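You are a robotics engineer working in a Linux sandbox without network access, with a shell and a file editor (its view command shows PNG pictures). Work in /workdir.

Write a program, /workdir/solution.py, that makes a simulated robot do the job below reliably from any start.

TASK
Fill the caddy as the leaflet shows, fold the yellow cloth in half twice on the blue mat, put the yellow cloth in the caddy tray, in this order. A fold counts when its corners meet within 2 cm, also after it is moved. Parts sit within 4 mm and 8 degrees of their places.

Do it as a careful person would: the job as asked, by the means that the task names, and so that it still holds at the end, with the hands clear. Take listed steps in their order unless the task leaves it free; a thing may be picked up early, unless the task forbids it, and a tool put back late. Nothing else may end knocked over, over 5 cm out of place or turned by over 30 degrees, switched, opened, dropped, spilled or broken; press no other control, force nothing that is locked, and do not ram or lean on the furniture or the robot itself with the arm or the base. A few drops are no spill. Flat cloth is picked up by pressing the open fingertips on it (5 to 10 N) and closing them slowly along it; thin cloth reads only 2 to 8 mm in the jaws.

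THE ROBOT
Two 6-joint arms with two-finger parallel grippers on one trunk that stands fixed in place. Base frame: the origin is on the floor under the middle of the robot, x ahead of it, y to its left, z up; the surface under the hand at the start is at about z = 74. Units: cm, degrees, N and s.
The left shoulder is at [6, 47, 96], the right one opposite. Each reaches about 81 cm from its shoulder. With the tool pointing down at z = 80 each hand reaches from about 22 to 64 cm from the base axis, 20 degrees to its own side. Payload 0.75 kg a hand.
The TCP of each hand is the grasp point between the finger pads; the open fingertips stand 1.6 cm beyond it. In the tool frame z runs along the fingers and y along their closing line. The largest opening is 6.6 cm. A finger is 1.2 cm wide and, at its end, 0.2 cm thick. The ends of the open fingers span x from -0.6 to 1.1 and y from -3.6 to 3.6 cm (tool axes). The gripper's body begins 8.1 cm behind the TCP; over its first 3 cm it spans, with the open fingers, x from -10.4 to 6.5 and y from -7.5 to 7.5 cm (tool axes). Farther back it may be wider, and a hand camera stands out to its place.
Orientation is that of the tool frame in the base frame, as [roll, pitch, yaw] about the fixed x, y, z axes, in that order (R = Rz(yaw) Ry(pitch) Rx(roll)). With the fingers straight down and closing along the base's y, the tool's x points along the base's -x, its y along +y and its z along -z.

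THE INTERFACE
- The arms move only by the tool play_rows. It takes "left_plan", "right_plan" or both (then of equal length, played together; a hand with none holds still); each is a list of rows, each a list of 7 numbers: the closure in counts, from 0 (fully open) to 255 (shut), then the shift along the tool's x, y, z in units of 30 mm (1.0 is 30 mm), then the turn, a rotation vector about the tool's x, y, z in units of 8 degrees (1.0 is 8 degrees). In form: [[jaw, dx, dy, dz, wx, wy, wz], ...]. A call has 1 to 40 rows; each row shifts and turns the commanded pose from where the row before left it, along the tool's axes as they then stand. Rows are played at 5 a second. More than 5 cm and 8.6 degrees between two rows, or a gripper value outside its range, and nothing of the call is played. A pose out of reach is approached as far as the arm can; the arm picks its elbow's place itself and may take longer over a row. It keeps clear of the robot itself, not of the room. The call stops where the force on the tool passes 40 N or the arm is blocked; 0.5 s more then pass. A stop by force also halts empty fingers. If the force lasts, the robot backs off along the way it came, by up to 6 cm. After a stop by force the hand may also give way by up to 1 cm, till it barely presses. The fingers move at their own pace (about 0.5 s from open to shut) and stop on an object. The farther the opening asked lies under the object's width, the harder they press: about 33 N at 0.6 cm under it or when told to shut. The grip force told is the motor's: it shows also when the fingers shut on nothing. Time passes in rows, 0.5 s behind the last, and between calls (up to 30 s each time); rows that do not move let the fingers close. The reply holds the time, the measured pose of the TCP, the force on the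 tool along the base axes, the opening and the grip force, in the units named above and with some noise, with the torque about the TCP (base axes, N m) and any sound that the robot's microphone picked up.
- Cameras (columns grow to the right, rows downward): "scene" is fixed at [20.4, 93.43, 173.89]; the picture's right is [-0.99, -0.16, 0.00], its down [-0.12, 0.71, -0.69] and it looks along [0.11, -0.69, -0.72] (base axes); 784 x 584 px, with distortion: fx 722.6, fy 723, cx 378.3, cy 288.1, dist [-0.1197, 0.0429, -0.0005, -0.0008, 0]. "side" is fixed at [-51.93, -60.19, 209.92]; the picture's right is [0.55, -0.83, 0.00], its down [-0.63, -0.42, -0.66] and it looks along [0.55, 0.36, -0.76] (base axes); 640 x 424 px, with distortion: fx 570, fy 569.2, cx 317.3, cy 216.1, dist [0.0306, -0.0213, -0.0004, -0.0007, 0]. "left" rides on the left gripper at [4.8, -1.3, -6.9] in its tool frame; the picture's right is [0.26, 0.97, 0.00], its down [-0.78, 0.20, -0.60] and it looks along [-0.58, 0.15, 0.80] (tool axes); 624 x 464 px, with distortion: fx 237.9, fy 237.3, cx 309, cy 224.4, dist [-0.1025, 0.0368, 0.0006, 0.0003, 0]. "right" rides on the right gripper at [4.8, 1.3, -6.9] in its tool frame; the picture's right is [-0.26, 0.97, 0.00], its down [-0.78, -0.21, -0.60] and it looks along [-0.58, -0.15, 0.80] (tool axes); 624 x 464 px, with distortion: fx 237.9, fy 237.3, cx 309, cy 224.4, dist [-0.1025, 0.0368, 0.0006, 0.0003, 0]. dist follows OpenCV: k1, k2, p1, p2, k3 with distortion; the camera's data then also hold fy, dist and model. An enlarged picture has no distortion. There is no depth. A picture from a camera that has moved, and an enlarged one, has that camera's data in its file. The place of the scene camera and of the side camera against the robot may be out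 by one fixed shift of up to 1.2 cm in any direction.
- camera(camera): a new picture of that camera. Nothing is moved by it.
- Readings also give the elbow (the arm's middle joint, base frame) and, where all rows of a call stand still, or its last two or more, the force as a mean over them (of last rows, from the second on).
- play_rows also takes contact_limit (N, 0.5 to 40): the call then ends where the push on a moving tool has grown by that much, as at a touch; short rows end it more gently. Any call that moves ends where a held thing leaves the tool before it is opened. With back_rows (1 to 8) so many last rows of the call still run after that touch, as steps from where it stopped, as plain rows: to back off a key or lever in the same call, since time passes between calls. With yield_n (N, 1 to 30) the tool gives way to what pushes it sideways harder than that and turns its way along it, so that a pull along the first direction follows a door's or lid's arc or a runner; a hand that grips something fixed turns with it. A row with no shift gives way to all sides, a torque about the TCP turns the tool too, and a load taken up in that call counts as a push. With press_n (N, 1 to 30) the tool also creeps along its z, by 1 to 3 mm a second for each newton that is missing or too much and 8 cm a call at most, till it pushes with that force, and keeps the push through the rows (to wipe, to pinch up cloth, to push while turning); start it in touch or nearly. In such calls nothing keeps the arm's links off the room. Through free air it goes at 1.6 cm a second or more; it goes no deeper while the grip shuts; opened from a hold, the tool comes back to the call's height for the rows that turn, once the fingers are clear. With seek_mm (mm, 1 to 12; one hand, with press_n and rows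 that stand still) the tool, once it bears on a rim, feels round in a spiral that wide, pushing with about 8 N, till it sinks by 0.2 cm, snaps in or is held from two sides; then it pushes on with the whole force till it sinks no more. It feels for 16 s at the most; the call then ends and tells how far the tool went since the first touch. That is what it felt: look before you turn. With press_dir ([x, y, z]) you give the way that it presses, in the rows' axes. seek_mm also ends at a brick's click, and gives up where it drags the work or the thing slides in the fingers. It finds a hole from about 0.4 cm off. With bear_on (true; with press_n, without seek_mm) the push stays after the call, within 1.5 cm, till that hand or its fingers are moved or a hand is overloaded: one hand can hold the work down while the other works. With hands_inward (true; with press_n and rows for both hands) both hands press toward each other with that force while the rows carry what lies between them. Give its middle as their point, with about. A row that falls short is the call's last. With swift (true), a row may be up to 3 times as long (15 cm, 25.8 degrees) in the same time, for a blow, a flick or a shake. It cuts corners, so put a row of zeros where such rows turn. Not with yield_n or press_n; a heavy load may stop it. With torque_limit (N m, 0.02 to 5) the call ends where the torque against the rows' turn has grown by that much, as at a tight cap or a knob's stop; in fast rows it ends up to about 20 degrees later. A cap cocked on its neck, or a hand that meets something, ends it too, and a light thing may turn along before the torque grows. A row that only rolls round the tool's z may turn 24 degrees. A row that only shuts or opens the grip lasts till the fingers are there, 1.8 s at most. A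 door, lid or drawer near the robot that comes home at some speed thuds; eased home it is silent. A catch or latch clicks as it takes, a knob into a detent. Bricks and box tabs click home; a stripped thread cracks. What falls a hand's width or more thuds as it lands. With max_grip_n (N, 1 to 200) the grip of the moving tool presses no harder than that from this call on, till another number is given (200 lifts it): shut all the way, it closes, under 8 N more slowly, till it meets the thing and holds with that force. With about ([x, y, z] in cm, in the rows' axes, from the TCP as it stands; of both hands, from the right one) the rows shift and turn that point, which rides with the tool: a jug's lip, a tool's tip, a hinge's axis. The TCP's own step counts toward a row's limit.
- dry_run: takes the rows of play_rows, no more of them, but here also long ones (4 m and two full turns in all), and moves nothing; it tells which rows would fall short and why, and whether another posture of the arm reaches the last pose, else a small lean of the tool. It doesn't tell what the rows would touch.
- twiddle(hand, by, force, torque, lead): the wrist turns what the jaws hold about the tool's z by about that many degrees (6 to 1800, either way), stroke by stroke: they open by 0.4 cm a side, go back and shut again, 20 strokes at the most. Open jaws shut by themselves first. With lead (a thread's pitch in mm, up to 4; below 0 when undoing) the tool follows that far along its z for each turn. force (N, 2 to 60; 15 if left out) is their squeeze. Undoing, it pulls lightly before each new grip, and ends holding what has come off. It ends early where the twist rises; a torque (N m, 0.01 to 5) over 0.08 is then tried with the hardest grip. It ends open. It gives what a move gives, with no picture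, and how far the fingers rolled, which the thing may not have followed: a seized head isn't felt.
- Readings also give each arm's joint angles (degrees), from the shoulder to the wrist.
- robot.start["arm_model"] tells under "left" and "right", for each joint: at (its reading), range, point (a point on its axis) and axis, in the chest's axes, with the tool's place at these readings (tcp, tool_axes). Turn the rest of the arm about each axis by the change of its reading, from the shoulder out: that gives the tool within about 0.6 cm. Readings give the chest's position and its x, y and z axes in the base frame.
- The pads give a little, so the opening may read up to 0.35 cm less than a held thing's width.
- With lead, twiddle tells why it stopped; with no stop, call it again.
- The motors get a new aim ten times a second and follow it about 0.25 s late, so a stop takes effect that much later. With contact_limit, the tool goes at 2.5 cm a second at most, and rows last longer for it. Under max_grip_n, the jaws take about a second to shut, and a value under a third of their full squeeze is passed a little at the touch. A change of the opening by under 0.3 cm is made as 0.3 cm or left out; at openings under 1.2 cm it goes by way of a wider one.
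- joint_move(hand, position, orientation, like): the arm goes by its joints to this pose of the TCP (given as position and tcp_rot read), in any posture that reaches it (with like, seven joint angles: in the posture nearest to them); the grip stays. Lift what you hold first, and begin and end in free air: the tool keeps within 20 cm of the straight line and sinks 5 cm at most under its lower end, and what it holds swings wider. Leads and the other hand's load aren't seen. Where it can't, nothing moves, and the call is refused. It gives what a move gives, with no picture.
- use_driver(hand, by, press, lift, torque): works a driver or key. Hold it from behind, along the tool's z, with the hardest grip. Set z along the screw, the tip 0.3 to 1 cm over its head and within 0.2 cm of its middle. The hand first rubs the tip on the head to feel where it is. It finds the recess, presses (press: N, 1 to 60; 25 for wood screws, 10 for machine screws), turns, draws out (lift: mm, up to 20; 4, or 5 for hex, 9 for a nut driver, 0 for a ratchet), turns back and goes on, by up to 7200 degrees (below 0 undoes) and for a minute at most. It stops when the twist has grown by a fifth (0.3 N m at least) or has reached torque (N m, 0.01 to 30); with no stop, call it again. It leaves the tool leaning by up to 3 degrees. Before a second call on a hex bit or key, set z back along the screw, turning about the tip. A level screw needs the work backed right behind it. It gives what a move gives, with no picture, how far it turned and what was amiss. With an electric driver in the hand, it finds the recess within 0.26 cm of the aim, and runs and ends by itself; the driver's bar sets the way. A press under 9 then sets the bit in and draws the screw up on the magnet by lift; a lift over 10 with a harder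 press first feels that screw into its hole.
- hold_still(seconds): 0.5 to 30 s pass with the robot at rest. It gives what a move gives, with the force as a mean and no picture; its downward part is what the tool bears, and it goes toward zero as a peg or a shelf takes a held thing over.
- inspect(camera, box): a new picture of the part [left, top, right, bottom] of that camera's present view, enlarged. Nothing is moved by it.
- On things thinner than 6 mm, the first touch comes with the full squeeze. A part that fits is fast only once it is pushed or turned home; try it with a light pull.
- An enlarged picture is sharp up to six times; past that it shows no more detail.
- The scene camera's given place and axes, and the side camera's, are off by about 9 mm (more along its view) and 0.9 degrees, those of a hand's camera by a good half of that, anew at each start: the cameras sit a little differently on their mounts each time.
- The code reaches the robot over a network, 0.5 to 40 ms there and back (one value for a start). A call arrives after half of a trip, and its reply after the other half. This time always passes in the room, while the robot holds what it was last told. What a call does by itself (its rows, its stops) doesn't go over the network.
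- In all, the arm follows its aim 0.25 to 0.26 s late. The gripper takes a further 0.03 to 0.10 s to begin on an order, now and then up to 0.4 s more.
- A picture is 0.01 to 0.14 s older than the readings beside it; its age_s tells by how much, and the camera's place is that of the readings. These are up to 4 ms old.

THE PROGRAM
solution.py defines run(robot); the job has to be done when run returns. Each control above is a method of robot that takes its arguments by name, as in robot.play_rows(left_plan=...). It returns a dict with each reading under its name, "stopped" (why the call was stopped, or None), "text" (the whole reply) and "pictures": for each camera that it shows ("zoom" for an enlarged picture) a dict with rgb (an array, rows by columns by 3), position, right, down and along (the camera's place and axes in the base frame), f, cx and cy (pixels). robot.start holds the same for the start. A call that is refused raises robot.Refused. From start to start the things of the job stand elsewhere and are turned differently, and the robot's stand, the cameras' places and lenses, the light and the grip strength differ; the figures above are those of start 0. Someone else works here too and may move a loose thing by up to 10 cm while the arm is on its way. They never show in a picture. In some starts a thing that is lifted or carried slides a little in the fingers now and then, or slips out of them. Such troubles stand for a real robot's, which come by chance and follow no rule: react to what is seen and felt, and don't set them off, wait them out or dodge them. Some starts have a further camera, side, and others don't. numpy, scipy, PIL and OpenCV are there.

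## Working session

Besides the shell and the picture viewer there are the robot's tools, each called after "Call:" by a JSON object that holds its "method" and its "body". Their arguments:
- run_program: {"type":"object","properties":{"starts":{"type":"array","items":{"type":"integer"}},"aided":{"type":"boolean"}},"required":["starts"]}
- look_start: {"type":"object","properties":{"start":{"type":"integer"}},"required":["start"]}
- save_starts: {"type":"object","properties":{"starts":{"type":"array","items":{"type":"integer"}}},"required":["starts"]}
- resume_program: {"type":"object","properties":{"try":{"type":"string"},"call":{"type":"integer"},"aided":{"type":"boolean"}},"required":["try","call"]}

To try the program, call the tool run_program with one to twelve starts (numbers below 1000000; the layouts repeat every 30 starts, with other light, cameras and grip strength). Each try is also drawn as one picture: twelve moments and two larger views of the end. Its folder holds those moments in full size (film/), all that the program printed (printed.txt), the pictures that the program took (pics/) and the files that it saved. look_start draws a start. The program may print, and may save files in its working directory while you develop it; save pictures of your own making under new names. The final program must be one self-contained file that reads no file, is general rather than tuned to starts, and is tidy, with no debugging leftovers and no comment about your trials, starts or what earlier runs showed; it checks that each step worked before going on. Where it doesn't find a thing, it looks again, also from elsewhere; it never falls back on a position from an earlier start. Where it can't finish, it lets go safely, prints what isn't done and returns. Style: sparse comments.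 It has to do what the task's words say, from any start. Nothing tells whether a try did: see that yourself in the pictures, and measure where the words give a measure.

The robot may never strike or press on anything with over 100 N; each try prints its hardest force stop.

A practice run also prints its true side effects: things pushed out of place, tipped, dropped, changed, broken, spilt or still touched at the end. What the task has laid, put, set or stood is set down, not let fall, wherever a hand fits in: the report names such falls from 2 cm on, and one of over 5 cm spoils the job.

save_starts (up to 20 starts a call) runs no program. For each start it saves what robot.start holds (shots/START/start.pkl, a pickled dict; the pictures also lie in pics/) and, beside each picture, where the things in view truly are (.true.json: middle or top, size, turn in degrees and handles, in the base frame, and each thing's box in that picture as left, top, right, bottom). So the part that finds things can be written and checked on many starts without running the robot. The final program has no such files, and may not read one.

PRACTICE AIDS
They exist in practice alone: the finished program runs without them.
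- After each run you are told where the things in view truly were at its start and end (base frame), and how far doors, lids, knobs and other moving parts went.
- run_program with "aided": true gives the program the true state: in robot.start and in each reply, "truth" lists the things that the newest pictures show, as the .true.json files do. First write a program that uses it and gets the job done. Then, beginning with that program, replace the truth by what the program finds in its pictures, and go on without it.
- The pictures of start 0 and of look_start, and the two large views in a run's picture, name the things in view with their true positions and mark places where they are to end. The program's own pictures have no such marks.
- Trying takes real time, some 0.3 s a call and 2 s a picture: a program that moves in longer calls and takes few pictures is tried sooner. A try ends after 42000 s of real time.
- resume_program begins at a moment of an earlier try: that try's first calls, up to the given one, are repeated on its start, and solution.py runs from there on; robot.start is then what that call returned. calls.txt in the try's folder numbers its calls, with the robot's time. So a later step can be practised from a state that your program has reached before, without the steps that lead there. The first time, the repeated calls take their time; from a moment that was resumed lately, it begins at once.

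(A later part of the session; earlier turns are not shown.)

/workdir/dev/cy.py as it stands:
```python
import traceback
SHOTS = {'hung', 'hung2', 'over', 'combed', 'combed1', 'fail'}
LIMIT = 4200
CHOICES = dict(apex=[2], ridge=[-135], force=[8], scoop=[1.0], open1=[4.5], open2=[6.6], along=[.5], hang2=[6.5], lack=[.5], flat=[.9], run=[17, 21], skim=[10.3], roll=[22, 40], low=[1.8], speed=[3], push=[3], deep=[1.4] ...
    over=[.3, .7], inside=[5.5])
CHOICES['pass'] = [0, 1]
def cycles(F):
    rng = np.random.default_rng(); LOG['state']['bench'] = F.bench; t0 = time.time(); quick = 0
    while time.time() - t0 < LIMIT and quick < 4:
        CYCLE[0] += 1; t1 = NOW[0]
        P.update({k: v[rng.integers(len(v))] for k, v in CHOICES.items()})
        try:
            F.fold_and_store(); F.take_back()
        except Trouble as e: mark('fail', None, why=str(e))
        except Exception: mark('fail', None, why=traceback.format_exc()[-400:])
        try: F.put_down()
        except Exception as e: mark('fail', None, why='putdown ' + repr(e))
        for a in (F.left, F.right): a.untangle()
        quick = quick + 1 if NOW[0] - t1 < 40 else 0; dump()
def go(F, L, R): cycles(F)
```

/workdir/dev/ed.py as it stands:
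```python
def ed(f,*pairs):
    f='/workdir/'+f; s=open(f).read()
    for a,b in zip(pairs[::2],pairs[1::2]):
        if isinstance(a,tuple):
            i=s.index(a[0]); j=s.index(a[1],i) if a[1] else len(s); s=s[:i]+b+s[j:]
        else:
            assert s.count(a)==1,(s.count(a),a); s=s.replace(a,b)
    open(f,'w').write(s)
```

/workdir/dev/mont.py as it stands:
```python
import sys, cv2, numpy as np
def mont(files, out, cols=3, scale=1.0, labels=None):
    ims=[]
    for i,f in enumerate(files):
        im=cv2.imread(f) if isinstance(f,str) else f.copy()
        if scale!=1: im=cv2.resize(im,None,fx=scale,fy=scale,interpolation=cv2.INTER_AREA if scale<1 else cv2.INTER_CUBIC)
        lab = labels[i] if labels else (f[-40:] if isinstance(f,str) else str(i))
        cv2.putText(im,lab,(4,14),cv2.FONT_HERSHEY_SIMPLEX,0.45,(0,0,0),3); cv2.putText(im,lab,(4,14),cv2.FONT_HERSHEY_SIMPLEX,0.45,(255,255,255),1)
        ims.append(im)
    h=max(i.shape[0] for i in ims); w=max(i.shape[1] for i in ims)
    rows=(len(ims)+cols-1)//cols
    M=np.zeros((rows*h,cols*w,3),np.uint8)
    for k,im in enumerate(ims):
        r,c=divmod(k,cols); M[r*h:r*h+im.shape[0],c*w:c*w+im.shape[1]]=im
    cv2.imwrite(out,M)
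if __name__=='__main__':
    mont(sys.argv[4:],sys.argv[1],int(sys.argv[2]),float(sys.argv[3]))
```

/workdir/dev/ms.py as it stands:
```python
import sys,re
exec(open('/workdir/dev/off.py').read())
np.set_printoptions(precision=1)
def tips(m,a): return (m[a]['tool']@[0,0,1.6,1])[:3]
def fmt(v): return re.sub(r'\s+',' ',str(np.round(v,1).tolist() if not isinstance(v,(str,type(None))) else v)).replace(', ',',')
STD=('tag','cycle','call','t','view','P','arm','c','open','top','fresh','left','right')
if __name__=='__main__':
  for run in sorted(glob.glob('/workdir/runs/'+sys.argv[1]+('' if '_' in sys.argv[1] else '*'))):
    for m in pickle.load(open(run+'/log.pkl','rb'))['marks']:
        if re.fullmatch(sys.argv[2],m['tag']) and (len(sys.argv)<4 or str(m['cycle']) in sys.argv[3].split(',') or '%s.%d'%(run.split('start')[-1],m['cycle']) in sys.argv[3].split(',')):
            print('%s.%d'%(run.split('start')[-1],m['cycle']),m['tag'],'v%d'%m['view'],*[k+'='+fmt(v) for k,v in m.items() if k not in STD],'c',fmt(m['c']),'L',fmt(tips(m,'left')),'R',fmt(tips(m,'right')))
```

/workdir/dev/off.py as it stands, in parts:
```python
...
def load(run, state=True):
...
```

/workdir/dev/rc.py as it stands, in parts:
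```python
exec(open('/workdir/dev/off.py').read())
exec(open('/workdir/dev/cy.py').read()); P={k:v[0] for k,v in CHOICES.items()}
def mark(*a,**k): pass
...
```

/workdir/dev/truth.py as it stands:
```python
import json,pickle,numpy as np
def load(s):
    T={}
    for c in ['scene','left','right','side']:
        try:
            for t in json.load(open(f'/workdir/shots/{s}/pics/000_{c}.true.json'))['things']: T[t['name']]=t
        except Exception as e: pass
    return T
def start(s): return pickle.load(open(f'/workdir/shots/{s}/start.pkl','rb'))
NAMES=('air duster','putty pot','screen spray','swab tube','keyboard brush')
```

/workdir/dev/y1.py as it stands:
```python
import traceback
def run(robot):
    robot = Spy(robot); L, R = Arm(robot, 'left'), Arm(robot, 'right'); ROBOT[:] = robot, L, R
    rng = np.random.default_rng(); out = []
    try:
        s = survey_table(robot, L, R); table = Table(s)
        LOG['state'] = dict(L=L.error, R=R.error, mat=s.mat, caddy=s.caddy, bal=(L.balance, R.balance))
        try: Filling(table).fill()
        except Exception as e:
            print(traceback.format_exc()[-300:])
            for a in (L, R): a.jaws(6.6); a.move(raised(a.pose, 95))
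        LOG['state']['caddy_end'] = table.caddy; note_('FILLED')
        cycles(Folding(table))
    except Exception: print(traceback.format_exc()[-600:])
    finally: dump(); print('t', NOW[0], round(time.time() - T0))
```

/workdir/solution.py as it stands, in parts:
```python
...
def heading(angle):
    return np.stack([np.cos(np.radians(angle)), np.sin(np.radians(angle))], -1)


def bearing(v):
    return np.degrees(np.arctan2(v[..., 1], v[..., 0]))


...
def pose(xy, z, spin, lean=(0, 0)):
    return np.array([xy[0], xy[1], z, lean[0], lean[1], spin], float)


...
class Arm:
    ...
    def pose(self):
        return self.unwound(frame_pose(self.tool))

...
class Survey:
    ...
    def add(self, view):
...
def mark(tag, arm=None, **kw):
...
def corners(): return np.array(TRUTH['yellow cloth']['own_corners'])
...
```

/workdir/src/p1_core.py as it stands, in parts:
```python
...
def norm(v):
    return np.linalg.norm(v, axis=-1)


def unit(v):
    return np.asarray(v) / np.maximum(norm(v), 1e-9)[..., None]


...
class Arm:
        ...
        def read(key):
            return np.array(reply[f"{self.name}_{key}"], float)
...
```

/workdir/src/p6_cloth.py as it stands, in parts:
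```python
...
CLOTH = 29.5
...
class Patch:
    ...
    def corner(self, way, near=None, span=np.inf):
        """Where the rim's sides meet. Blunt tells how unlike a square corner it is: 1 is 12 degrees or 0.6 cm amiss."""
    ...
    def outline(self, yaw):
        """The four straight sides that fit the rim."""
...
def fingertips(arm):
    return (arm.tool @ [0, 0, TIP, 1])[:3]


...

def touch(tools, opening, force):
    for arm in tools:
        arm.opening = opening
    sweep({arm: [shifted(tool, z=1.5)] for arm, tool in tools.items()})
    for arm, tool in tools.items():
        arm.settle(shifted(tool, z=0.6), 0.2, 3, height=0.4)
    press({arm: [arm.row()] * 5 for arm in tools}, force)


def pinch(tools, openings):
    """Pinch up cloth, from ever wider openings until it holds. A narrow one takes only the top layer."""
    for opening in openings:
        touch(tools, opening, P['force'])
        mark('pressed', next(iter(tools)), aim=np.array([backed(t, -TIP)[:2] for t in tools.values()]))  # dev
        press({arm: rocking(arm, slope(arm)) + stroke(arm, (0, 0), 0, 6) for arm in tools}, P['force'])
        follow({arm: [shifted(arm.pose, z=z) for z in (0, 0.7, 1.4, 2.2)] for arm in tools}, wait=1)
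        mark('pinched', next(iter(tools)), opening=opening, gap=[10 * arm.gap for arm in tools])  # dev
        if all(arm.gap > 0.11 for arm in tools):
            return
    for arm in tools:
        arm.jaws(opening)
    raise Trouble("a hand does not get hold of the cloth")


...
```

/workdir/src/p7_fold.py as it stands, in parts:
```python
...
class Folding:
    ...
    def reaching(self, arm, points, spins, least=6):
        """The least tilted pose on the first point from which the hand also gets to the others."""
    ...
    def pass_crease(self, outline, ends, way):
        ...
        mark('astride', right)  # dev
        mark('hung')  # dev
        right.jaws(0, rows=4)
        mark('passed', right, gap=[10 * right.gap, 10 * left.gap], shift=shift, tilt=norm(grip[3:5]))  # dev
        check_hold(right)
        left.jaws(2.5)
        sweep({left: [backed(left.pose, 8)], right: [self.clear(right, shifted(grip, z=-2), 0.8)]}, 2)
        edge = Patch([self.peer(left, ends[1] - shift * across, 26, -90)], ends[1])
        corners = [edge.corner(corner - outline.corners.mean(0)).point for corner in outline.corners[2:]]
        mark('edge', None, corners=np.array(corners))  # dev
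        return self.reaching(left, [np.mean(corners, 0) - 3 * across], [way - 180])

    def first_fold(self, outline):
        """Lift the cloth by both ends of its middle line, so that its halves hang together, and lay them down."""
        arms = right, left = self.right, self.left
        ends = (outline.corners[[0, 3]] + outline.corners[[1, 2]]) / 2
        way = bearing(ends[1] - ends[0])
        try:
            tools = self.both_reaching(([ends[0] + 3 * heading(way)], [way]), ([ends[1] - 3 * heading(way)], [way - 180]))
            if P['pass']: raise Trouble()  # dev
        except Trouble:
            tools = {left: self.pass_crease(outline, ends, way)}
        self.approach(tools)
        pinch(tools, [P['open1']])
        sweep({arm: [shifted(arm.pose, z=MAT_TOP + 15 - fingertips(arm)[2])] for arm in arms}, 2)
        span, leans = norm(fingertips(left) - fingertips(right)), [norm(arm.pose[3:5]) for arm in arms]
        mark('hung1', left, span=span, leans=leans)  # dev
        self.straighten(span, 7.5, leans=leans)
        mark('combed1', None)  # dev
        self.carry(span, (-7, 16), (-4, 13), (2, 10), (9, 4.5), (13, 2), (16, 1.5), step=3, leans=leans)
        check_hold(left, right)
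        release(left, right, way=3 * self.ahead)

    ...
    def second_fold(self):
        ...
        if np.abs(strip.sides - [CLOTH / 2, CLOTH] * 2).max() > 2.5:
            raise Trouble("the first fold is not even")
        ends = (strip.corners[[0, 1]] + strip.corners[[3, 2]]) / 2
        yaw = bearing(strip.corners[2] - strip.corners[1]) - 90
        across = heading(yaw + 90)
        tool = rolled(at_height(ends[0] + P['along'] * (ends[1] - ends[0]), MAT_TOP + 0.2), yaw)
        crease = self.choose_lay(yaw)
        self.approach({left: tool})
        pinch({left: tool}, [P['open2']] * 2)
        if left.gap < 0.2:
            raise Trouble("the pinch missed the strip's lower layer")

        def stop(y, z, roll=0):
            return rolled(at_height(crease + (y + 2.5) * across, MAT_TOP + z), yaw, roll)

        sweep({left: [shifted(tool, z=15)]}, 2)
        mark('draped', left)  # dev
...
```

```bash
cd /workdir; python3 dev/ms.py 067 'passed|edge|pressed|hung1|combed1|strip|combed2|square|stored' | sed 's/ L \[.*//' | cut -c1-260; python3 dev/tg.py 067 'astride|hung|edge|hung1|combed1|strip|square|stored' 4
```

```text
37.0 pressed v6 aim=[[46.3,5.5]] c [[55.5,31.9,74.3],[61.0,3.1,74.3],[32.4,-2.4,74.3],[27.1,26.6,74.7]]
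37.0 passed v10 gap=[2.3,2.1] shift=0 tilt=40.0 c [[56.2,28.1,74.3],[52.8,-1.0,74.1],[39.7,-3.8,74.3],[27.6,23.2,74.7]]
37.0 edge v11 corners=[[57.2,27.0],[28.3,22.8]] c [[56.2,28.1,74.3],[52.9,-0.9,74.1],[39.2,-3.9,74.3],[27.6,23.2,74.8]]
37.0 pressed v12 aim=[[43.3,21.9]] c [[56.2,28.1,74.3],[52.9,-0.9,74.1],[39.2,-3.9,74.3],[27.8,23.3,74.7]]
37.0 hung1 v14 span=19.7 leans=[39.7,5.6] c [[42.2,28.2,75.8],[47.0,-0.5,78.8],[46.8,0.9,78.1],[37.6,23.2,77.7]]
37.0 combed1 v15 c [[23.9,14.6,80.1],[25.7,-14.1,84.5],[25.6,-13.6,83.7],[21.7,11.5,82.0]]
37.0 strip v17 sides=[14.6,28.7,14.3,29.6] lack=[0.3,0.3,0.1,0.4] corners=[[39.9,-2.9],[53.9,1.3],[46.2,28.9],[32.2,25.7]] c [[31.5,26.3,74.4],[39.9,-2.1,74.7],[39.2,-2.2,74.8],[32.2,24.9,74.7]]
37.0 pressed v22 aim=[[43.0,13.3]] c [[31.5,26.2,74.4],[39.8,-2.1,74.7],[39.2,-2.2,74.8],[32.2,24.9,74.7]]
37.0 combed2 v25 c [[24.5,8.9,80.1],[26.7,10.5,79.0],[28.1,9.6,80.3],[23.4,9.2,80.5]]
37.0 square v29 yaw=13.7 sides=[14.4,13.9,14.8,15.8] area=209.3 crease=[37.3,15.3] lean=[42,12] c [[25.9,27.5,75.5],[29.3,27.9,74.3],[26.4,26.5,74.5],[26.3,27.2,76.5]]
37.0 stored v35 c [[43.0,-12.4,74.8],[44.0,-9.9,74.5],[43.0,-12.1,74.5],[43.2,-12.5,75.7]]
8
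```

View /workdir/view/a.png

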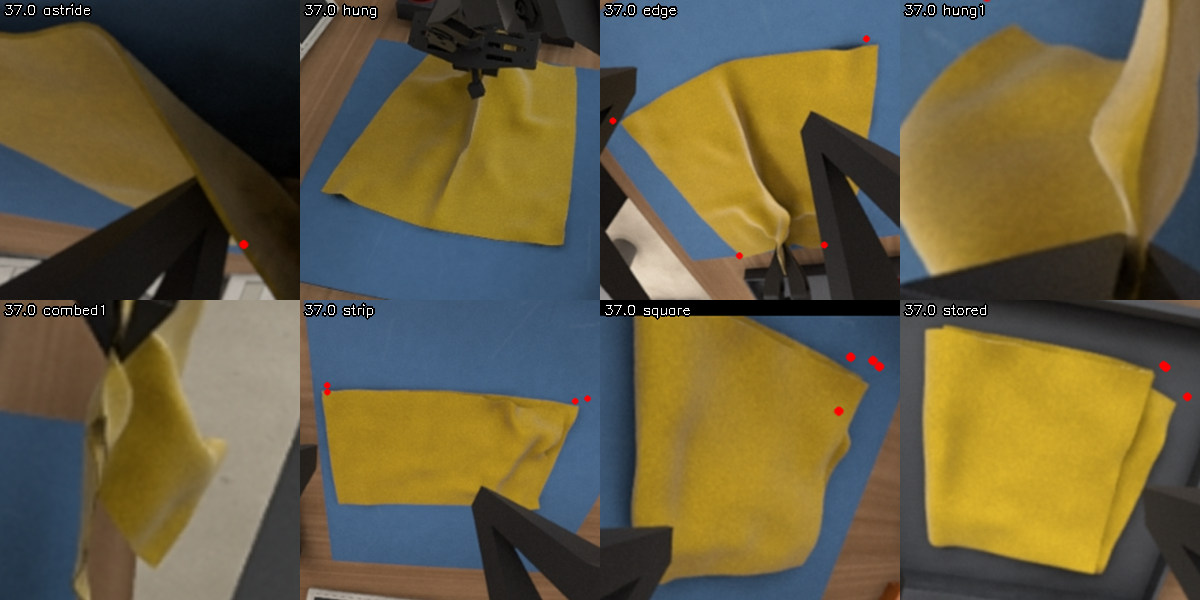

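```bash
cd /workdir; cat > dev/g2.py <<'E'
exec(open('/workdir/dev/off.py').read())
# gather of each corner in the fold-2 pinch
for run in sorted(sum((glob.glob('/workdir/runs/'+g) for g in sys.argv[1].split(',')),[])):
    M=pickle.load(open(run+'/log.pkl','rb'))['marks']; st=None
    for i,m in enumerate(M):
        if m['tag']=='strip': st=m
        if m['tag']=='fail': st=None
        if m['tag']=='pinched' and st:
            c=st['c']; ac=unit(M[i-1]['left']['tool'][:2,1]); o=(c[:,:2]@ac).argsort()
            if max(norm(c[o[0]]-c[o[1]]),norm(c[o[2]]-c[o[3]]))<float(sys.argv[2]):
                o=sorted(o[:2],key=lambda k:-c[k,2])+sorted(o[2:],key=lambda k:-c[k,2])
                g=np.abs((m['c']-c)[o,:2]@ac)
                print(run[-11:-8]+run[-3:],m['cycle'],'op',m['opening'],'F',m['P'].get('force'),'gap %.2f'%m['left']['gap'],g.round(1),end=' ;; ' if i%2 else '\n')
            st=None
E
python3 dev/g2.py '057*,06[3-7]*' 2.6
```

```text
057t30 6 op 6.6 F 8 gap 0.28 [2.3 1.5 2.7 1.7]
057t33 2 op 6.6 F 8 gap 0.45 [1.8 1.8 1.9 1.3] ;; 057t37 6 op 6.6 F 8 gap 0.33 [3.4 4.1 3.4 2.9] ;; 057t45 1 op 6.6 F 8 gap 0.28 [2.9 1.2 2.8 2.6] ;; 057t45 4 op 6.6 F 8 gap 0.43 [2.7 2.8 3.  2.8] ;; 057t47 2 op 6.6 F 8 gap 0.29 [1.6 2.5 3.1 1.8]
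057t47 3 op 6.6 F 8 gap 0.29 [4.5 4.6 3.4 3.3] ;; 067t37 0 op 6.6 F 8 gap 0.32 [3.9 3.1 2.3 2.6] ;; 
```

```bash
cd /workdir; cat > /tmp/e.py <<'E'
import sys; sys.path.insert(0,'dev')
from ed import ed
ed('src/p7_fold.py',("        corners = [edge.corner(","    def first_fold("),'''        far, near = (edge.corner(corner - outline.corners.mean(0)).point for corner in outline.corners[2:])
        rim = edge.rim[np.abs(norm(edge.rim - far) - norm(edge.rim - near)) < 0.4]
        end = rim[(rim @ across).argmax()]
        mark('edge', None, corners=np.array([far, near]), end=end)  # dev
        way = bearing(fingertips(right)[:2] - end)
        return self.reaching(left, [end + 3 * heading(way)], [way])

''',"""        span, leans = norm(fingertips(left) - fingertips(right)), [norm(arm.pose[3:5]) for arm in arms]
""","""        span = max(norm(fingertips(left) - fingertips(right)), CLOTH - 7)
        leans = [norm(arm.pose[3:5]) for arm in arms]
""","pinch({left: tool}, [P['open2']] * 2)","pinch({left: tool}, [P['open2']] * 2, P['force2'])")
ed('src/p6_cloth.py',"def pinch(tools, openings):","def pinch(tools, openings, force=8):","touch(tools, opening, P['force'])","touch(tools, opening, force)","for arm in tools}, P['force'])","for arm in tools}, force)")
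ed('dev/cy.py',"force=[8],","force2=[8, 15],","hang2=[6.5]","hang2=[6.5, 4.5]","run=[17, 21]","run=[19]","CHOICES['pass'] = [0, 1]","CHOICES['pass'] = [0, 0, 0, 1]")
E
python3 /tmp/e.py; dev/mk.sh dev/cy.py dev/y1.py; grep -n "P\['" solution.py | grep -o "P\['[a-z0-9]*'\]" | sort -u | tr '\n' ' '; cat > dev/lint.py <<'E'
import ast,sys,builtins
# undefined global names and unused top-level definitions
src=open('/workdir/solution.py').read(); t=ast.parse(src); defined=set(dir(builtins)); used=[]
for n in ast.walk(t):
    if isinstance(n,(ast.FunctionDef,ast.ClassDef)): defined.add(n.name)
    elif isinstance(n,ast.Name): (used.append(n.id) if isinstance(n.ctx,ast.Load) else defined.add(n.id))
    elif isinstance(n,ast.arg): defined.add(n.arg)
    elif isinstance(n,ast.alias): defined.add(n.asname or n.name)
    elif isinstance(n,ast.ExceptHandler): defined.add(n.name)
    elif isinstance(n,ast.Attribute): used.append('.'+n.attr)
print('undefined',{u for u in used if u[0]!='.'}-defined)
print('unused',[n.name for n in ast.walk(t) if isinstance(n,(ast.FunctionDef,ast.ClassDef)) and n.name not in used and '.'+n.name not in used and n.name[:2]!='__'])
E
python3 dev/lint.py
```

```text
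P['along'] P['apex'] P['deep'] P['flat'] P['force2'] P['hang2'] P['inside'] P['lack'] P['low'] P['open1'] P['open2'] P['over'] P['pass'] P['push'] P['ridge'] P['roll'] P['run'] P['scoop'] P['skim'] P['speed'] undefined set()
unused ['shot', 'go', 'run']
```

Call:
{"method": "run_program", "body": {"starts": [31,32,34,36,38,46,50,55,58,59], "aided": true}}

```text
start 31: the program ran to its end; ended at 2748 s after 1696 calls; force stops 0; side effects: none; picture: runs/068_start31/film.png
truly, at the start (base frame, cm): air duster middle [43.4, -20.6, 79.9], turned -82.0 degrees; putty pot middle [45.1, -33.1, 76.8], turned -88.0 degrees; screen spray middle [52.8, -33.4, 79.3], turned 40.0 degrees; swab tube middle [39.1, -12.0, 78.0], turned -59.0 degrees; keyboard brush middle [43.0, -28.3, 77.8], turned 9.0 degrees; yellow cloth middle [47.4, 23.9, 76.2], its own corners [[37.0, 26.2, 75.0], [43.4, 20.9, 74.3], [56.2, 17.1, 74.4], [48.8, 34.7, 74.3]], 23% lying open; blue mat top [48.1, 17.8, 74.2], turned -76.0 degrees; caddy tray top [58.6, -15.7, 74.4], turned -76.0 degrees; caddy middle [61.5, -14.9, 75.5], turned -76.0 degrees
truly, at the end (base frame, cm): air duster middle [66.6, -7.2, 80.3], turned -72.0 degrees; putty pot middle [67.9, -12.3, 77.2], turned -87.0 degrees; screen spray middle [68.8, -17.0, 79.7], turned 29.0 degrees; swab tube middle [69.6, -21.3, 78.4], turned -37.0 degrees; keyboard brush middle [70.3, -25.0, 78.2], turned 55.0 degrees; yellow cloth middle [46.4, 17.2, 74.4], its own corners [[31.3, 31.0, 74.5], [34.3, 3.0, 74.3], [58.3, 3.4, 76.2], [53.5, 30.3, 74.4]], 87% lying open; blue mat top [48.1, 17.8, 74.2], turned -76.0 degrees; caddy tray top [55.3, -18.3, 74.4], turned -78.0 degrees; caddy middle [58.3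, -17.7, 75.5], turned -78.0 degrees
truly, parts that move: white spares box right front ear turns from 90 (shut) to 0 (open) degrees: -0 at the start, -0 to -0 on the way, -0 at the end; white spares box right side turns from 90 (shut) to 0 (open) degrees: 0 at the start, 0 to 0 on the way, 0 at the end; white spares box right lid wing turns from 90 (shut) to 0 (open) degrees: 0 at the start, 0 to 0 on the way, 0 at the end; white spares box right back ear turns from 90 (shut) to 0 (open) degrees: 0 at the start, 0 to 0 on the way, 0 at the end; white spares box inner wall turns from 90 (shut) to 0 (open) degrees: 0 at the start, 0 to 0 on the way, 0 at the end; white spares box back wall turns from 90 (shut) to 0 (open) degrees: -0 at the start, -0 to -0 on the way, -0 at the end; white spares box front wall turns from 90 (shut) to 0 (open) degrees: -0 at the start, -0 to -0 on the way, -0 at the end; white spares box wall top turns from 90 (shut) to 0 (open) degrees: -0 at the start, -0 to -0 on the way, -0 at the end
t 2748.1 4904

start 32: the program ran to its end; ended at 2280 s after 1383 calls; force stops 0; side effects: none; picture: runs/068_start32/film.png
truly, at the start (base frame, cm): air duster middle [24.9, -6.6, 79.9], turned -151.0 degrees; putty pot middle [33.7, -29.9, 76.8], turned 14.0 degrees; screen spray middle [24.2, -28.8, 79.3], turned -54.0 degrees; swab tube middle [25.6, -13.4, 78.0], turned -177.0 degrees; keyboard brush middle [22.2, -20.0, 77.8], turned 65.0 degrees; yellow cloth middle [39.4, 22.4, 76.4], its own corners [[30.4, 20.7, 75.2], [36.0, 21.0, 74.3], [47.5, 15.2, 74.3], [33.4, 29.0, 74.3]], 21% lying open; blue mat top [41.6, 21.3, 74.2], turned -94.0 degrees; caddy tray top [40.9, -13.8, 74.4], turned -94.0 degrees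; caddy middle [43.9, -14.0, 75.5], turned -94.0 degrees
truly, at the end (base frame, cm): air duster middle [54.6, -3.8, 80.3], turned 170.0 degrees; putty pot middle [54.4, -9.3, 77.2], turned 61.0 degrees; screen spray middle [54.2, -14.1, 79.7], turned -24.0 degrees; swab tube middle [66.3, -21.2, 75.4], turned 7.0 degrees; keyboard brush middle [22.2, -20.0, 77.8], turned 65.0 degrees; yellow cloth middle [38.4, 12.1, 75.3], its own corners [[30.8, 27.7, 74.4], [48.0, 8.9, 76.0], [27.4, 5.1, 74.4], [48.5, 9.8, 74.3]], 36% lying open; blue mat top [41.6, 21.3, 74.2], turned -94.0 degrees; caddy tray top [40.9, -12.1, 74.4], turned -92.0 degrees; caddy middle [43.9, -12.2, 75.5], turned -92.0 degrees; fan carton middle [38.7, 55.1, 75.2], turned -87.0 degrees; white spares box right front ear middle [34.7, 64.2, 74.1], turned to -0.0 degrees (shut 90.0, open 0.0); paste carton middle [50.7, 54.7, 75.1], turned -10.0 degrees; white spares box right side middle [44.5, 63.4, 74.1], turned to 0.0 degrees (shut 90.0, open 0.0); white spares box inner wall middle [31.0, 76.8, 74.1], turned to 0.0 degrees (shut 90.0, open 0.0); white spares box wall top middle [33.4, 76.6, 74.1], turned to -0.0 degrees (shut 90.0, open 0.0); white spares box right back ear middle [54.0, 62.7, 74.1], turned to 0.0 degrees (shut 90.0, open 0.0)
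truly, parts that move: white spares box right front ear turns from 90 (shut) to 0 (open) degrees: -0 at the start, -0 to -0 on the way, -0 at the end; white spares box right side turns from 90 (shut) to 0 (open) degrees: 0 at the start, 0 to 0 on the way, 0 at the end; white spares box right lid wing turns from 90 (shut) to 0 (open) degrees: 0 at the start, 0 to 0 on the way, 0 at the end; white spares box right back ear turns from 90 (shut) to 0 (open) degrees: 0 at the start, 0 to 0 on the way, 0 at the end; white spares box inner wall turns from 90 (shut) to 0 (open) degrees: 0 at the start, 0 to 0 on the way, 0 at the end; white spares box wall top turns from 90 (shut) to 0 (open) degrees: -0 at the start, -0 to -0 on the way, -0 at the end; white spares box front wall turns from 90 (shut) to 0 (open) degrees: -0 at the start, -0 to -0 on the way, -0 at the end
, in run
    try: Filling(table).fill()
         ~~~~~~~~~~~~~~~~~~~^^
  File "solution.py", line 1154, in fill
    self.fetch(item)
    ~~~~~~~~~~^^^^^^
  File "solution.py", line 1110, in fetch
    raise Trouble(f"the {item.name} is out of reach")
<run_path>.Trouble: the swab tube is out of reach

t 2280.5 4864

start 34: the program ran to its end; ended at 2094 s after 1254 calls; force stops 0; side effects: none; picture: runs/068_start34/film.png
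truly, at the start (base frame, cm): air duster middle [30.9, 6.4, 79.9], turned -169.0 degrees; putty pot middle [33.5, -8.3, 76.8], turned -43.0 degrees; screen spray middle [32.1, -14.6, 79.3], turned -85.0 degrees; swab tube middle [24.3, 12.5, 78.0], turned -15.0 degrees; keyboard brush middle [29.7, -1.9, 77.8], turned 179.0 degrees; yellow cloth middle [47.7, 37.2, 76.3], its own corners [[36.9, 38.8, 75.5], [40.6, 37.3, 74.3], [51.1, 27.3, 74.3], [47.4, 45.8, 75.0]], 25% lying open; blue mat top [40.6, 37.5, 74.2], turned -82.0 degrees; caddy tray top [47.7, 3.1, 74.4], turned -82.0 degrees; caddy middle [50.7, 3.6, 75.5], turned -82.0 degrees
truly, at the end (base frame, cm): air duster middle [59.5, 13.5, 80.3], turned -142.0 degrees; putty pot middle [60.2, 8.1, 77.2], turned 63.0 degrees; screen spray middle [60.9, 3.4, 79.7], turned -106.0 degrees; swab tube middle [61.5, -1.0, 78.4], turned -89.0 degrees; keyboard brush middle [62.1, -4.8, 78.2], turned 153.0 degrees; yellow cloth middle [44.6, 33.2, 74.6], its own corners [[30.0, 47.6, 75.1], [32.4, 20.3, 74.3], [57.8, 19.0, 74.3], [58.7, 46.5, 74.8]], 90% lying open; blue mat top [40.6, 37.5, 74.2], turned -82.0 degrees; caddy tray top [47.5, 2.9, 74.4], turned -81.0 degrees; blue staff t-shirt middle [55.8, -57.0, 76.4], its own corners (two of the hem, then the upper outer ends) [[49.2, -35.0, 74.2], [59.7, -50.9, 74.1], [65.8, -70.4, 74.1], [60.1, -40.5, 74.8]], the middle of its top edge [67.0, -69.2, 74.2], 25% lying open; caddy middle [50.4, 3.3, 75.5], turned -81.0 degrees
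truly, parts that move: white spares box right front ear turns from 90 (shut) to 0 (open) degrees: -0 at the start, -0 to -0 on the way, -0 at the end; white spares box right side turns from 90 (shut) to 0 (open) degrees: 0 at the start, 0 to 0 on the way, 0 at the end; white spares box right lid wing turns from 90 (shut) to 0 (open) degrees: 0 at the start, 0 to 0 on the way, 0 at the end; white spares box right back ear turns from 90 (shut) to 0 (open) degrees: 0 at the start, 0 to 0 on the way, 0 at the end; white spares box inner wall turns from 90 (shut) to 0 (open) degrees: 0 at the start, 0 to 0 on the way, 0 at the end; white spares box wall top turns from 90 (shut) to 0 (open) degrees: -0 at the start, -0 to -0 on the way, -0 at the end; white spares box front wall turns from 90 (shut) to 0 (open) degrees: -0 at the start, -0 to -0 on the way, -0 at the end
t 2094.1 4538

start 36: the program ran to its end; ended at 2159 s after 1285 calls; force stops 6, the hardest at 42 N; side effects: none; picture: runs/068_start36/film.png
truly, at the start (base frame, cm): air duster middle [31.4, 1.4, 79.9], turned -31.0 degrees; putty pot middle [34.0, -15.3, 76.8], turned -171.0 degrees; screen spray middle [36.0, -21.6, 79.3], turned 27.0 degrees; swab tube middle [30.2, -9.0, 78.0], turned -1.0 degrees; keyboard brush middle [35.0, -4.8, 77.8], turned 59.0 degrees; yellow cloth middle [45.2, 31.4, 76.4], its own corners [[35.2, 30.7, 75.1], [40.5, 28.3, 74.3], [52.5, 22.4, 74.3], [43.4, 40.6, 74.3]], 22% lying open; blue mat top [39.3, 29.8, 74.2], turned -76.0 degrees; caddy tray top [50.0, -3.6, 74.4], turned -76.0 degrees; caddy middle [52.9, -2.9, 75.5], turned -76.0 degrees
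truly, at the end (base frame, cm): air duster middle [59.7, 7.3, 80.3], turned -9.0 degrees; putty pot middle [60.8, 2.1, 77.2], turned 66.0 degrees; screen spray middle [61.7, -2.7, 79.7], turned 0.0 degrees; swab tube middle [62.7, -6.9, 78.4], turned -18.0 degrees; keyboard brush middle [63.5, -10.6, 78.2], turned 97.0 degrees; yellow cloth middle [43.9, 25.8, 75.0], its own corners [[30.1, 37.7, 74.5], [41.2, 16.2, 74.3], [53.9, 13.0, 75.5], [54.5, 37.5, 75.3]], 63% lying open; blue mat top [39.3, 29.8, 74.2], turned -76.0 degrees; caddy tray top [48.3, -4.0, 74.4], turned -77.0 degrees; caddy middle [51.3, -3.3, 75.5], turned -77.0 degrees
truly, parts that move: white spares box right front ear turns from 90 (shut) to 0 (open) degrees: -0 at the start, -0 to -0 on the way, -0 at the end; white spares box right side turns from 90 (shut) to 0 (open) degrees: 0 at the start, 0 to 0 on the way, 0 at the end; white spares box right lid wing turns from 90 (shut) to 0 (open) degrees: 0 at the start, 0 to 0 on the way, 0 at the end; white spares box right back ear turns from 90 (shut) to 0 (open) degrees: 0 at the start, 0 to 0 on the way, 0 at the end; white spares box wall top turns from 90 (shut) to 0 (open) degrees: -0 at the start, -0 to -0 on the way, -0 at the end; white spares box inner wall turns from 90 (shut) to 0 (open) degrees: 0 at the start, 0 to 0 on the way, 0 at the end; white spares box front wall turns from 90 (shut) to 0 (open) degrees: -0 at the start, -0 to -0 on the way, -0 at the end; white spares box back wall turns from 90 (shut) to 0 (open) degrees: -0 at the start, -0 to -0 on the way, -0 at the end
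t 2159.0 5038

start 38: the program ran to its end; ended at 2218 s after 1405 calls; force stops 5, the hardest at 55 N; side effects: none; picture: runs/068_start38/film.png
truly, at the start (base frame, cm): air duster middle [28.9, 11.2, 79.9], turned -105.0 degrees; putty pot middle [24.7, -6.8, 76.8], turned -75.0 degrees; screen spray middle [31.2, -12.2, 79.3], turned -167.0 degrees; swab tube middle [28.7, 5.0, 78.0], turned -26.0 degrees; keyboard brush middle [26.8, 0.4, 77.8], turned -142.0 degrees; yellow cloth middle [45.0, 35.7, 76.0], its own corners [[33.6, 37.0, 74.7], [38.2, 33.6, 74.3], [49.9, 26.6, 74.3], [51.3, 46.8, 77.8]], 29% lying open; blue mat top [46.5, 36.4, 74.2], turned -100.0 degrees; caddy tray top [42.3, 1.6, 74.4], turned -100.0 degrees; caddy middle [45.3, 1.0, 75.5], turned -100.0 degrees; leaflet middle [79.3, 19.6, 87.3], turned -90.0 degrees
truly, at the end (base frame, cm): air duster middle [43.2, 12.8, 80.3], turned -85.0 degrees; putty pot middle [42.4, 7.5, 77.2], turned 13.0 degrees; screen spray middle [41.6, 2.8, 79.7], turned -179.0 degrees; swab tube middle [41.0, -1.5, 78.4], turned -37.0 degrees; keyboard brush middle [38.4, -17.9, 75.1], turned 124.0 degrees; yellow cloth middle [37.1, -6.8, 77.6], its own corners [[40.7, -14.9, 74.9], [38.9, -10.1, 74.1], [43.3, -5.5, 77.2], [32.9, -7.1, 76.4]], 23% lying open; blue mat top [46.5, 36.4, 74.2], turned -100.0 degrees; caddy tray top [28.6, 6.3, 74.4], turned -99.0 degrees; caddy middle [31.6, 5.8, 75.5], turned -99.0 degrees; blue staff t-shirt middle [30.9, -58.0, 76.4], its own corners (two of the hem, then the upper outer ends) [[31.6, -35.0, 74.2], [36.5, -53.5, 74.1], [36.1, -73.9, 74.1], [40.2, -43.8, 74.8]], the middle of its top edge [37.6, -73.1, 74.2],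 25% lying open
truly, parts that move: white spares box right front ear turns from 90 (shut) to 0 (open) degrees: -0 at the start, -0 to -0 on the way, -0 at the end; white spares box right side turns from 90 (shut) to 0 (open) degrees: 0 at the start, 0 to 0 on the way, 0 at the end; white spares box right lid wing turns from 90 (shut) to 0 (open) degrees: 0 at the start, 0 to 0 on the way, 0 at the end; white spares box right back ear turns from 90 (shut) to 0 (open) degrees: 0 at the start, 0 to 0 on the way, 0 at the end; white spares box lid turns from 90 (shut) to 0 (open) degrees: 0 at the start, 0 to 0 on the way, 0 at the end; white spares box inner wall turns from 90 (shut) to 0 (open) degrees: 0 at the start, 0 to 0 on the way, 0 at the end; white spares box wall top turns from 90 (shut) to 0 (open) degrees: -0 at the start, -0 to -0 on the way, -0 at the end; white spares box front wall turns from 90 (shut) to 0 (open) degrees: -0 at the start, -0 to -0 on the way, -0 at the end
Traceback (most recent call last):
  File "solution.py", line 2001, in run
    try: Filling(table).fill()
         ~~~~~~~~~~~~~~~~~~~^^
  File "solution.py", line 1156, in fill
    raise Trouble(f"the {item.name} is not in its well")
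<run_path>.Trouble: the keyboard brush is not in its well

t 2217.5 4776

start 46: the program ran to its end; ended at 2798 s after 1703 calls; force stops 0; side effects: none; picture: runs/068_start46/film.png
truly, at the start (base frame, cm): air duster middle [34.7, -5.8, 79.9], turned -115.0 degrees; putty pot middle [30.1, -14.2, 76.8], turned -37.0 degrees; screen spray middle [31.3, -31.3, 79.3], turned 94.0 degrees; swab tube middle [27.0, -2.7, 78.0], turned -136.0 degrees; keyboard brush middle [29.8, -24.7, 77.8], turned 47.0 degrees; yellow cloth middle [53.8, 13.6, 76.4], its own corners [[44.4, 10.9, 75.3], [49.2, 10.5, 74.3], [61.7, 7.8, 74.5], [48.8, 23.4, 77.7]], 25% lying open; blue mat top [51.0, 18.7, 74.2], turned -97.0 degrees; caddy tray top [48.6, -16.3, 74.4], turned -97.0 degrees; caddy middle [51.6, -16.7, 75.5], turned -97.0 degrees
truly, at the end (base frame, cm): air duster middle [62.3, -11.9, 80.3], turned -140.0 degrees; putty pot middle [61.4, -17.2, 77.2], turned -43.0 degrees; screen spray middle [60.6, -22.0, 79.7], turned 114.0 degrees; swab tube middle [59.9, -26.3, 78.4], turned -120.0 degrees; keyboard brush middle [59.2, -30.0, 78.2], turned 80.0 degrees; yellow cloth middle [49.8, 15.4, 74.4], its own corners [[35.7, 1.5, 74.3], [62.8, 1.4, 75.1], [64.9, 29.4, 74.3], [36.8, 28.8, 76.0]], 97% lying open; blue mat top [51.0, 18.7, 74.2], turned -97.0 degrees; caddy tray top [47.5, -18.2, 74.4], turned -99.0 degrees; caddy middle [50.5, -18.7, 75.5], turned -99.0 degrees
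truly, parts that move: white spares box right front ear turns from 90 (shut) to 0 (open) degrees: -0 at the start, -0 to -0 on the way, -0 at the end; white spares box right side turns from 90 (shut) to 0 (open) degrees: 0 at the start, 0 to 0 on the way, 0 at the end; white spares box right back ear turns from 90 (shut) to 0 (open) degrees: 0 at the start, 0 to 0 on the way, 0 at the end; white spares box right lid wing turns from 90 (shut) to 0 (open) degrees: 0 at the start, 0 to 0 on the way, 0 at the end; white spares box inner wall turns from 90 (shut) to 0 (open) degrees: 0 at the start, 0 to 0 on the way, 0 at the end; white spares box wall top turns from 90 (shut) to 0 (open) degrees: -0 at the start, -0 to -0 on the way, -0 at the end; white spares box front wall turns from 90 (shut) to 0 (open) degrees: -0 at the start, -0 to -0 on the way, -0 at the end
t 2798.1 5062

start 50: the program ran to its end; ended at 2507 s after 1546 calls; force stops 0; side effects: none; picture: runs/068_start50/film.png
truly, at the start (base frame, cm): air duster middle [35.7, -24.6, 79.9], turned -168.0 degrees; putty pot middle [32.3, -34.0, 76.8], turned 2.0 degrees; screen spray middle [33.6, -47.2, 79.3], turned -149.0 degrees; swab tube middle [34.5, -18.5, 78.0], turned 20.0 degrees; keyboard brush middle [31.8, -42.0, 77.8], turned -128.0 degrees; yellow cloth middle [49.1, 0.5, 76.3], its own corners [[39.1, -1.0, 74.9], [44.5, -3.0, 74.3], [57.3, -6.6, 74.3], [45.6, 6.9, 75.6]], 22% lying open; blue mat top [46.2, 3.7, 74.2], turned -86.0 degrees; caddy tray top [50.5, -31.1, 74.4], turned -86.0 degrees; caddy middle [53.5, -30.9, 75.5], turned -86.0 degrees; fan carton middle [38.5, 36.8, 75.2], turned -79.0 degrees
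truly, at the end (base frame, cm): air duster middle [62.8, -22.5, 80.3], turned 148.0 degrees; putty pot middle [63.1, -28.0, 77.2], turned 73.0 degrees; screen spray middle [63.3, -32.8, 79.7], turned -25.0 degrees; swab tube middle [63.5, -37.0, 78.4], turned 53.0 degrees; keyboard brush middle [63.7, -40.9, 78.2], turned -22.0 degrees; yellow cloth middle [46.3, 5.5, 75.0], its own corners [[33.0, 18.5, 74.3], [58.9, 18.0, 74.3], [58.0, -8.0, 75.4], [40.4, -1.1, 74.3]], 66% lying open; blue mat top [46.2, 3.7, 74.2], turned -86.0 degrees; caddy tray top [49.8, -31.8, 74.4], turned -87.0 degrees; caddy middle [52.8, -31.6, 75.5], turned -87.0 degrees; fan carton middle [38.5, 36.8, 75.2], turned -79.0 degrees; paste carton middle [50.4, 38.0, 75.1], turned -2.0 degrees
truly, parts that move: white spares box right front ear turns from 90 (shut) to 0 (open) degrees: -0 at the start, -0 to -0 on the way, -0 at the end; white spares box right side turns from 90 (shut) to 0 (open) degrees: 0 at the start, 0 to 0 on the way, 0 at the end; white spares box right lid wing turns from 90 (shut) to 0 (open) degrees: 0 at the start, 0 to 0 on the way, 0 at the end; white spares box front wall turns from 90 (shut) to 0 (open) degrees: -0 at the start, -0 to -0 on the way, -0 at the end; white spares box wall top turns from 90 (shut) to 0 (open) degrees: -0 at the start, -0 to -0 on the way, -0 at the end; white spares box inner wall turns from 90 (shut) to 0 (open) degrees: 0 at the start, 0 to 0 on the way, 0 at the end; white spares box back wall turns from 90 (shut) to 0 (open) degrees: -0 at the start, -0 to -0 on the way, -0 at the end; white spares box right back ear turns from 90 (shut) to 0 (open) degrees: 0 at the start, 0 to 0 on the way, 0 at the end
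t 2506.7 4868

start 55: the program ran to its end; ended at 2722 s after 1671 calls; force stops 0; side effects: none; picture: runs/068_start55/film.png
truly, at the start (base frame, cm): air duster middle [30.6, -3.7, 79.9], turned -101.0 degrees; putty pot middle [28.4, -20.5, 76.8], turned 137.0 degrees; screen spray middle [32.1, -10.4, 79.3], turned 51.0 degrees; swab tube middle [29.6, 2.0, 78.0], turned 95.0 degrees; keyboard brush middle [26.2, -9.1, 77.8], turned -59.0 degrees; yellow cloth middle [55.0, 25.1, 76.1], its own corners [[43.8, 27.1, 75.4], [48.0, 23.1, 74.3], [58.9, 15.5, 74.3], [61.8, 37.7, 74.4]], 30% lying open; blue mat top [50.3, 23.5, 74.2], turned -98.0 degrees; caddy tray top [47.4, -11.4, 74.4], turned -98.0 degrees; caddy middle [50.3, -11.8, 75.5], turned -98.0 degrees
truly, at the end (base frame, cm): air duster middle [61.0, -6.7, 80.3], turned -157.0 degrees; putty pot middle [60.1, -11.9, 77.2], turned 99.0 degrees; screen spray middle [59.3, -16.6, 79.7], turned 106.0 degrees; swab tube middle [58.4, -20.9, 78.4], turned 101.0 degrees; keyboard brush middle [57.7, -24.6, 78.2], turned -49.0 degrees; yellow cloth middle [47.6, 19.9, 74.4], its own corners [[36.1, 37.0, 74.3], [31.8, 8.4, 75.5], [55.0, 4.9, 74.5], [60.3, 30.7, 75.7]], 89% lying open; blue mat top [50.3, 23.5, 74.2], turned -98.0 degrees; caddy tray top [46.3, -12.6, 74.4], turned -101.0 degrees; caddy middle [49.3, -13.2, 75.5], turned -101.0 degrees
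truly, parts that move: white spares box right front ear turns from 90 (shut) to 0 (open) degrees: -0 at the start, -0 to -0 on the way, -0 at the end; white spares box right side turns from 90 (shut) to 0 (open) degrees: 0 at the start, 0 to 0 on the way, 0 at the end; white spares box right back ear turns from 90 (shut) to 0 (open) degrees: 0 at the start, 0 to 0 on the way, 0 at the end; white spares box right lid wing turns from 90 (shut) to 0 (open) degrees: 0 at the start, 0 to 0 on the way, 0 at the end; white spares box inner wall turns from 90 (shut) to 0 (open) degrees: 0 at the start, 0 to 0 on the way, 0 at the end; white spares box wall top turns from 90 (shut) to 0 (open) degrees: -0 at the start, -0 to -0 on the way, -0 at the end; white spares box front wall turns from 90 (shut) to 0 (open) degrees: -0 at the start, -0 to -0 on the way, -0 at the end; white spares box back wall turns from 90 (shut) to 0 (open) degrees: -0 at the start, -0 to -0 on the way, -0 at the end
t 2721.6 5022

start 58: the program ran to its end; ended at 901 s after 563 calls; force stops 1, the hardest at 40 N; side effects: none; picture: runs/068_start58/film.png
truly, at the start (base frame, cm): air duster middle [40.6, 4.6, 79.9], turned 163.0 degrees; putty pot middle [31.5, -14.0, 76.8], turned 180.0 degrees; screen spray middle [37.8, -17.7, 79.3], turned 122.0 degrees; swab tube middle [35.3, 0.0, 78.0], turned -108.0 degrees; keyboard brush middle [40.1, -6.1, 77.8], turned -96.0 degrees; yellow cloth middle [61.2, 35.5, 76.1], its own corners [[50.3, 36.9, 75.3], [54.7, 33.0, 74.3], [67.8, 27.2, 74.3], [67.8, 46.5, 77.9]], 28% lying open; blue mat top [59.4, 29.0, 74.2], turned -101.0 degrees; caddy tray top [54.7, -5.7, 74.4], turned -101.0 degrees; caddy middle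 [57.6, -6.3, 75.5], turned -101.0 degrees
truly, at the end (base frame, cm): air duster middle [65.3, -1.8, 80.3], turned 62.0 degrees; putty pot middle [64.3, -7.2, 77.2], turned -90.0 degrees; screen spray middle [63.5, -11.9, 79.7], turned 138.0 degrees; swab tube middle [62.8, -16.1, 78.4], turned -117.0 degrees; keyboard brush middle [62.1, -19.9, 78.2], turned -31.0 degrees; yellow cloth middle [55.5, 22.2, 74.9], its own corners [[46.7, 16.4, 74.3], [64.9, 6.9, 74.1], [69.1, 33.0, 74.3], [44.8, 39.0, 74.4]], 73% lying open; blue mat top [59.4, 29.0, 74.2], turned -101.0 degrees; caddy tray top [50.5, -8.1, 74.4], turned -100.0 degrees; caddy middle [53.4, -8.6, 75.5], turned -100.0 degrees; blue staff t-shirt middle [42.3, -65.1, 76.4], its own corners (two of the hem, then the upper outer ends) [[43.4, -42.1, 74.2], [48.1, -60.7, 74.1], [47.4, -81.0, 74.1], [51.9, -51.0, 74.8]], the middle of its top edge [48.9, -80.3, 74.2], 25% lying open
truly, parts that move: white spares box right front ear turns from 90 (shut) to 0 (open) degrees: -0 at the start, -0 to -0 on the way, -0 at the end; white spares box right side turns from 90 (shut) to 0 (open) degrees: 0 at the start, 0 to 0 on the way, 0 at the end; white spares box right back ear turns from 90 (shut) to 0 (open) degrees: 0 at the start, 0 to 0 on the way, 0 at the end; white spares box right lid wing turns from 90 (shut) to 0 (open) degrees: 0 at the start, 0 to 0 on the way, 0 at the end; white spares box inner wall turns from 90 (shut) to 0 (open) degrees: 0 at the start, 0 to 0 on the way, 0 at the end; white spares box wall top turns from 90 (shut) to 0 (open) degrees: -0 at the start, -0 to -0 on the way, -0 at the end; white spares box front wall turns from 90 (shut) to 0 (open) degrees: -0 at the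 start, -0 to -0 on the way, -0 at the end
t 901.0 1848

start 59: the program ran to its end; ended at 2613 s after 1629 calls; force stops 1, the hardest at 40 N; side effects: none; picture: runs/068_start59/film.png
truly, at the start (base frame, cm): air duster middle [28.9, -9.0, 79.9], turned -76.0 degrees; putty pot middle [31.5, -18.4, 76.8], turned 123.0 degrees; screen spray middle [34.2, -28.0, 79.3], turned -165.0 degrees; swab tube middle [24.1, -13.1, 78.0], turned -136.0 degrees; keyboard brush middle [42.9, -28.9, 77.8], turned -133.0 degrees; yellow cloth middle [41.2, 26.8, 76.4], its own corners [[31.8, 26.5, 74.4], [37.7, 25.1, 74.3], [49.1, 18.6, 74.3], [37.8, 37.9, 74.3]], 20% lying open; blue mat top [35.2, 23.2, 74.2], turned -77.0 degrees; caddy tray top [45.3, -10.4, 74.4], turned -77.0 degrees; caddy middle [48.2, -9.7, 75.5], turned -77.0 degrees; leaflet middle [73.4, 13.4, 87.3], turned -68.0 degrees
truly, at the end (base frame, cm): air duster middle [55.8, -0.6, 80.3], turned -37.0 degrees; putty pot middle [56.9, -5.8, 77.2], turned 165.0 degrees; screen spray middle [57.9, -10.6, 79.7], turned -139.0 degrees; swab tube middle [58.7, -14.7, 78.4], turned 142.0 degrees; keyboard brush middle [59.5, -18.4, 78.2], turned -72.0 degrees; yellow cloth middle [43.7, 21.7, 74.4], its own corners [[29.7, 6.6, 74.3], [31.4, 34.1, 74.3], [53.9, 35.9, 74.6], [54.6, 8.8, 76.9]], 89% lying open; blue mat top [35.2, 23.2, 74.2], turned -77.0 degrees; caddy tray top [44.3, -11.7, 74.4], turned -78.0 degrees; caddy middle [47.3, -11.1, 75.5], turned -78.0 degrees; leaflet middle [74.0, 13.9, 87.3], turned -70.0 degrees
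truly, parts that move: white spares box right side turns from 90 (shut) to 0 (open) degrees: 0 at the start, 0 to 0 on the way, 0 at the end; white spares box right back ear turns from 90 (shut) to 0 (open) degrees: 0 at the start, 0 to 0 on the way, 0 at the end; white spares box front wall turns from 90 (shut) to 0 (open) degrees: -0 at the start, -0 to -0 on the way, -0 at the end; white spares box right lid wing turns from 90 (shut) to 0 (open) degrees: 0 at the start, 0 to 0 on the way, 0 at the end; white spares box back wall turns from 90 (shut) to 0 (open) degrees: -0 at the start, -0 to -0 on the way, -0 at the end; white spares box right front ear turns from 90 (shut) to 0 (open) degrees: -0 at the start, -0 to -0 on the way, -0 at the end
t 2612.8 4831
```

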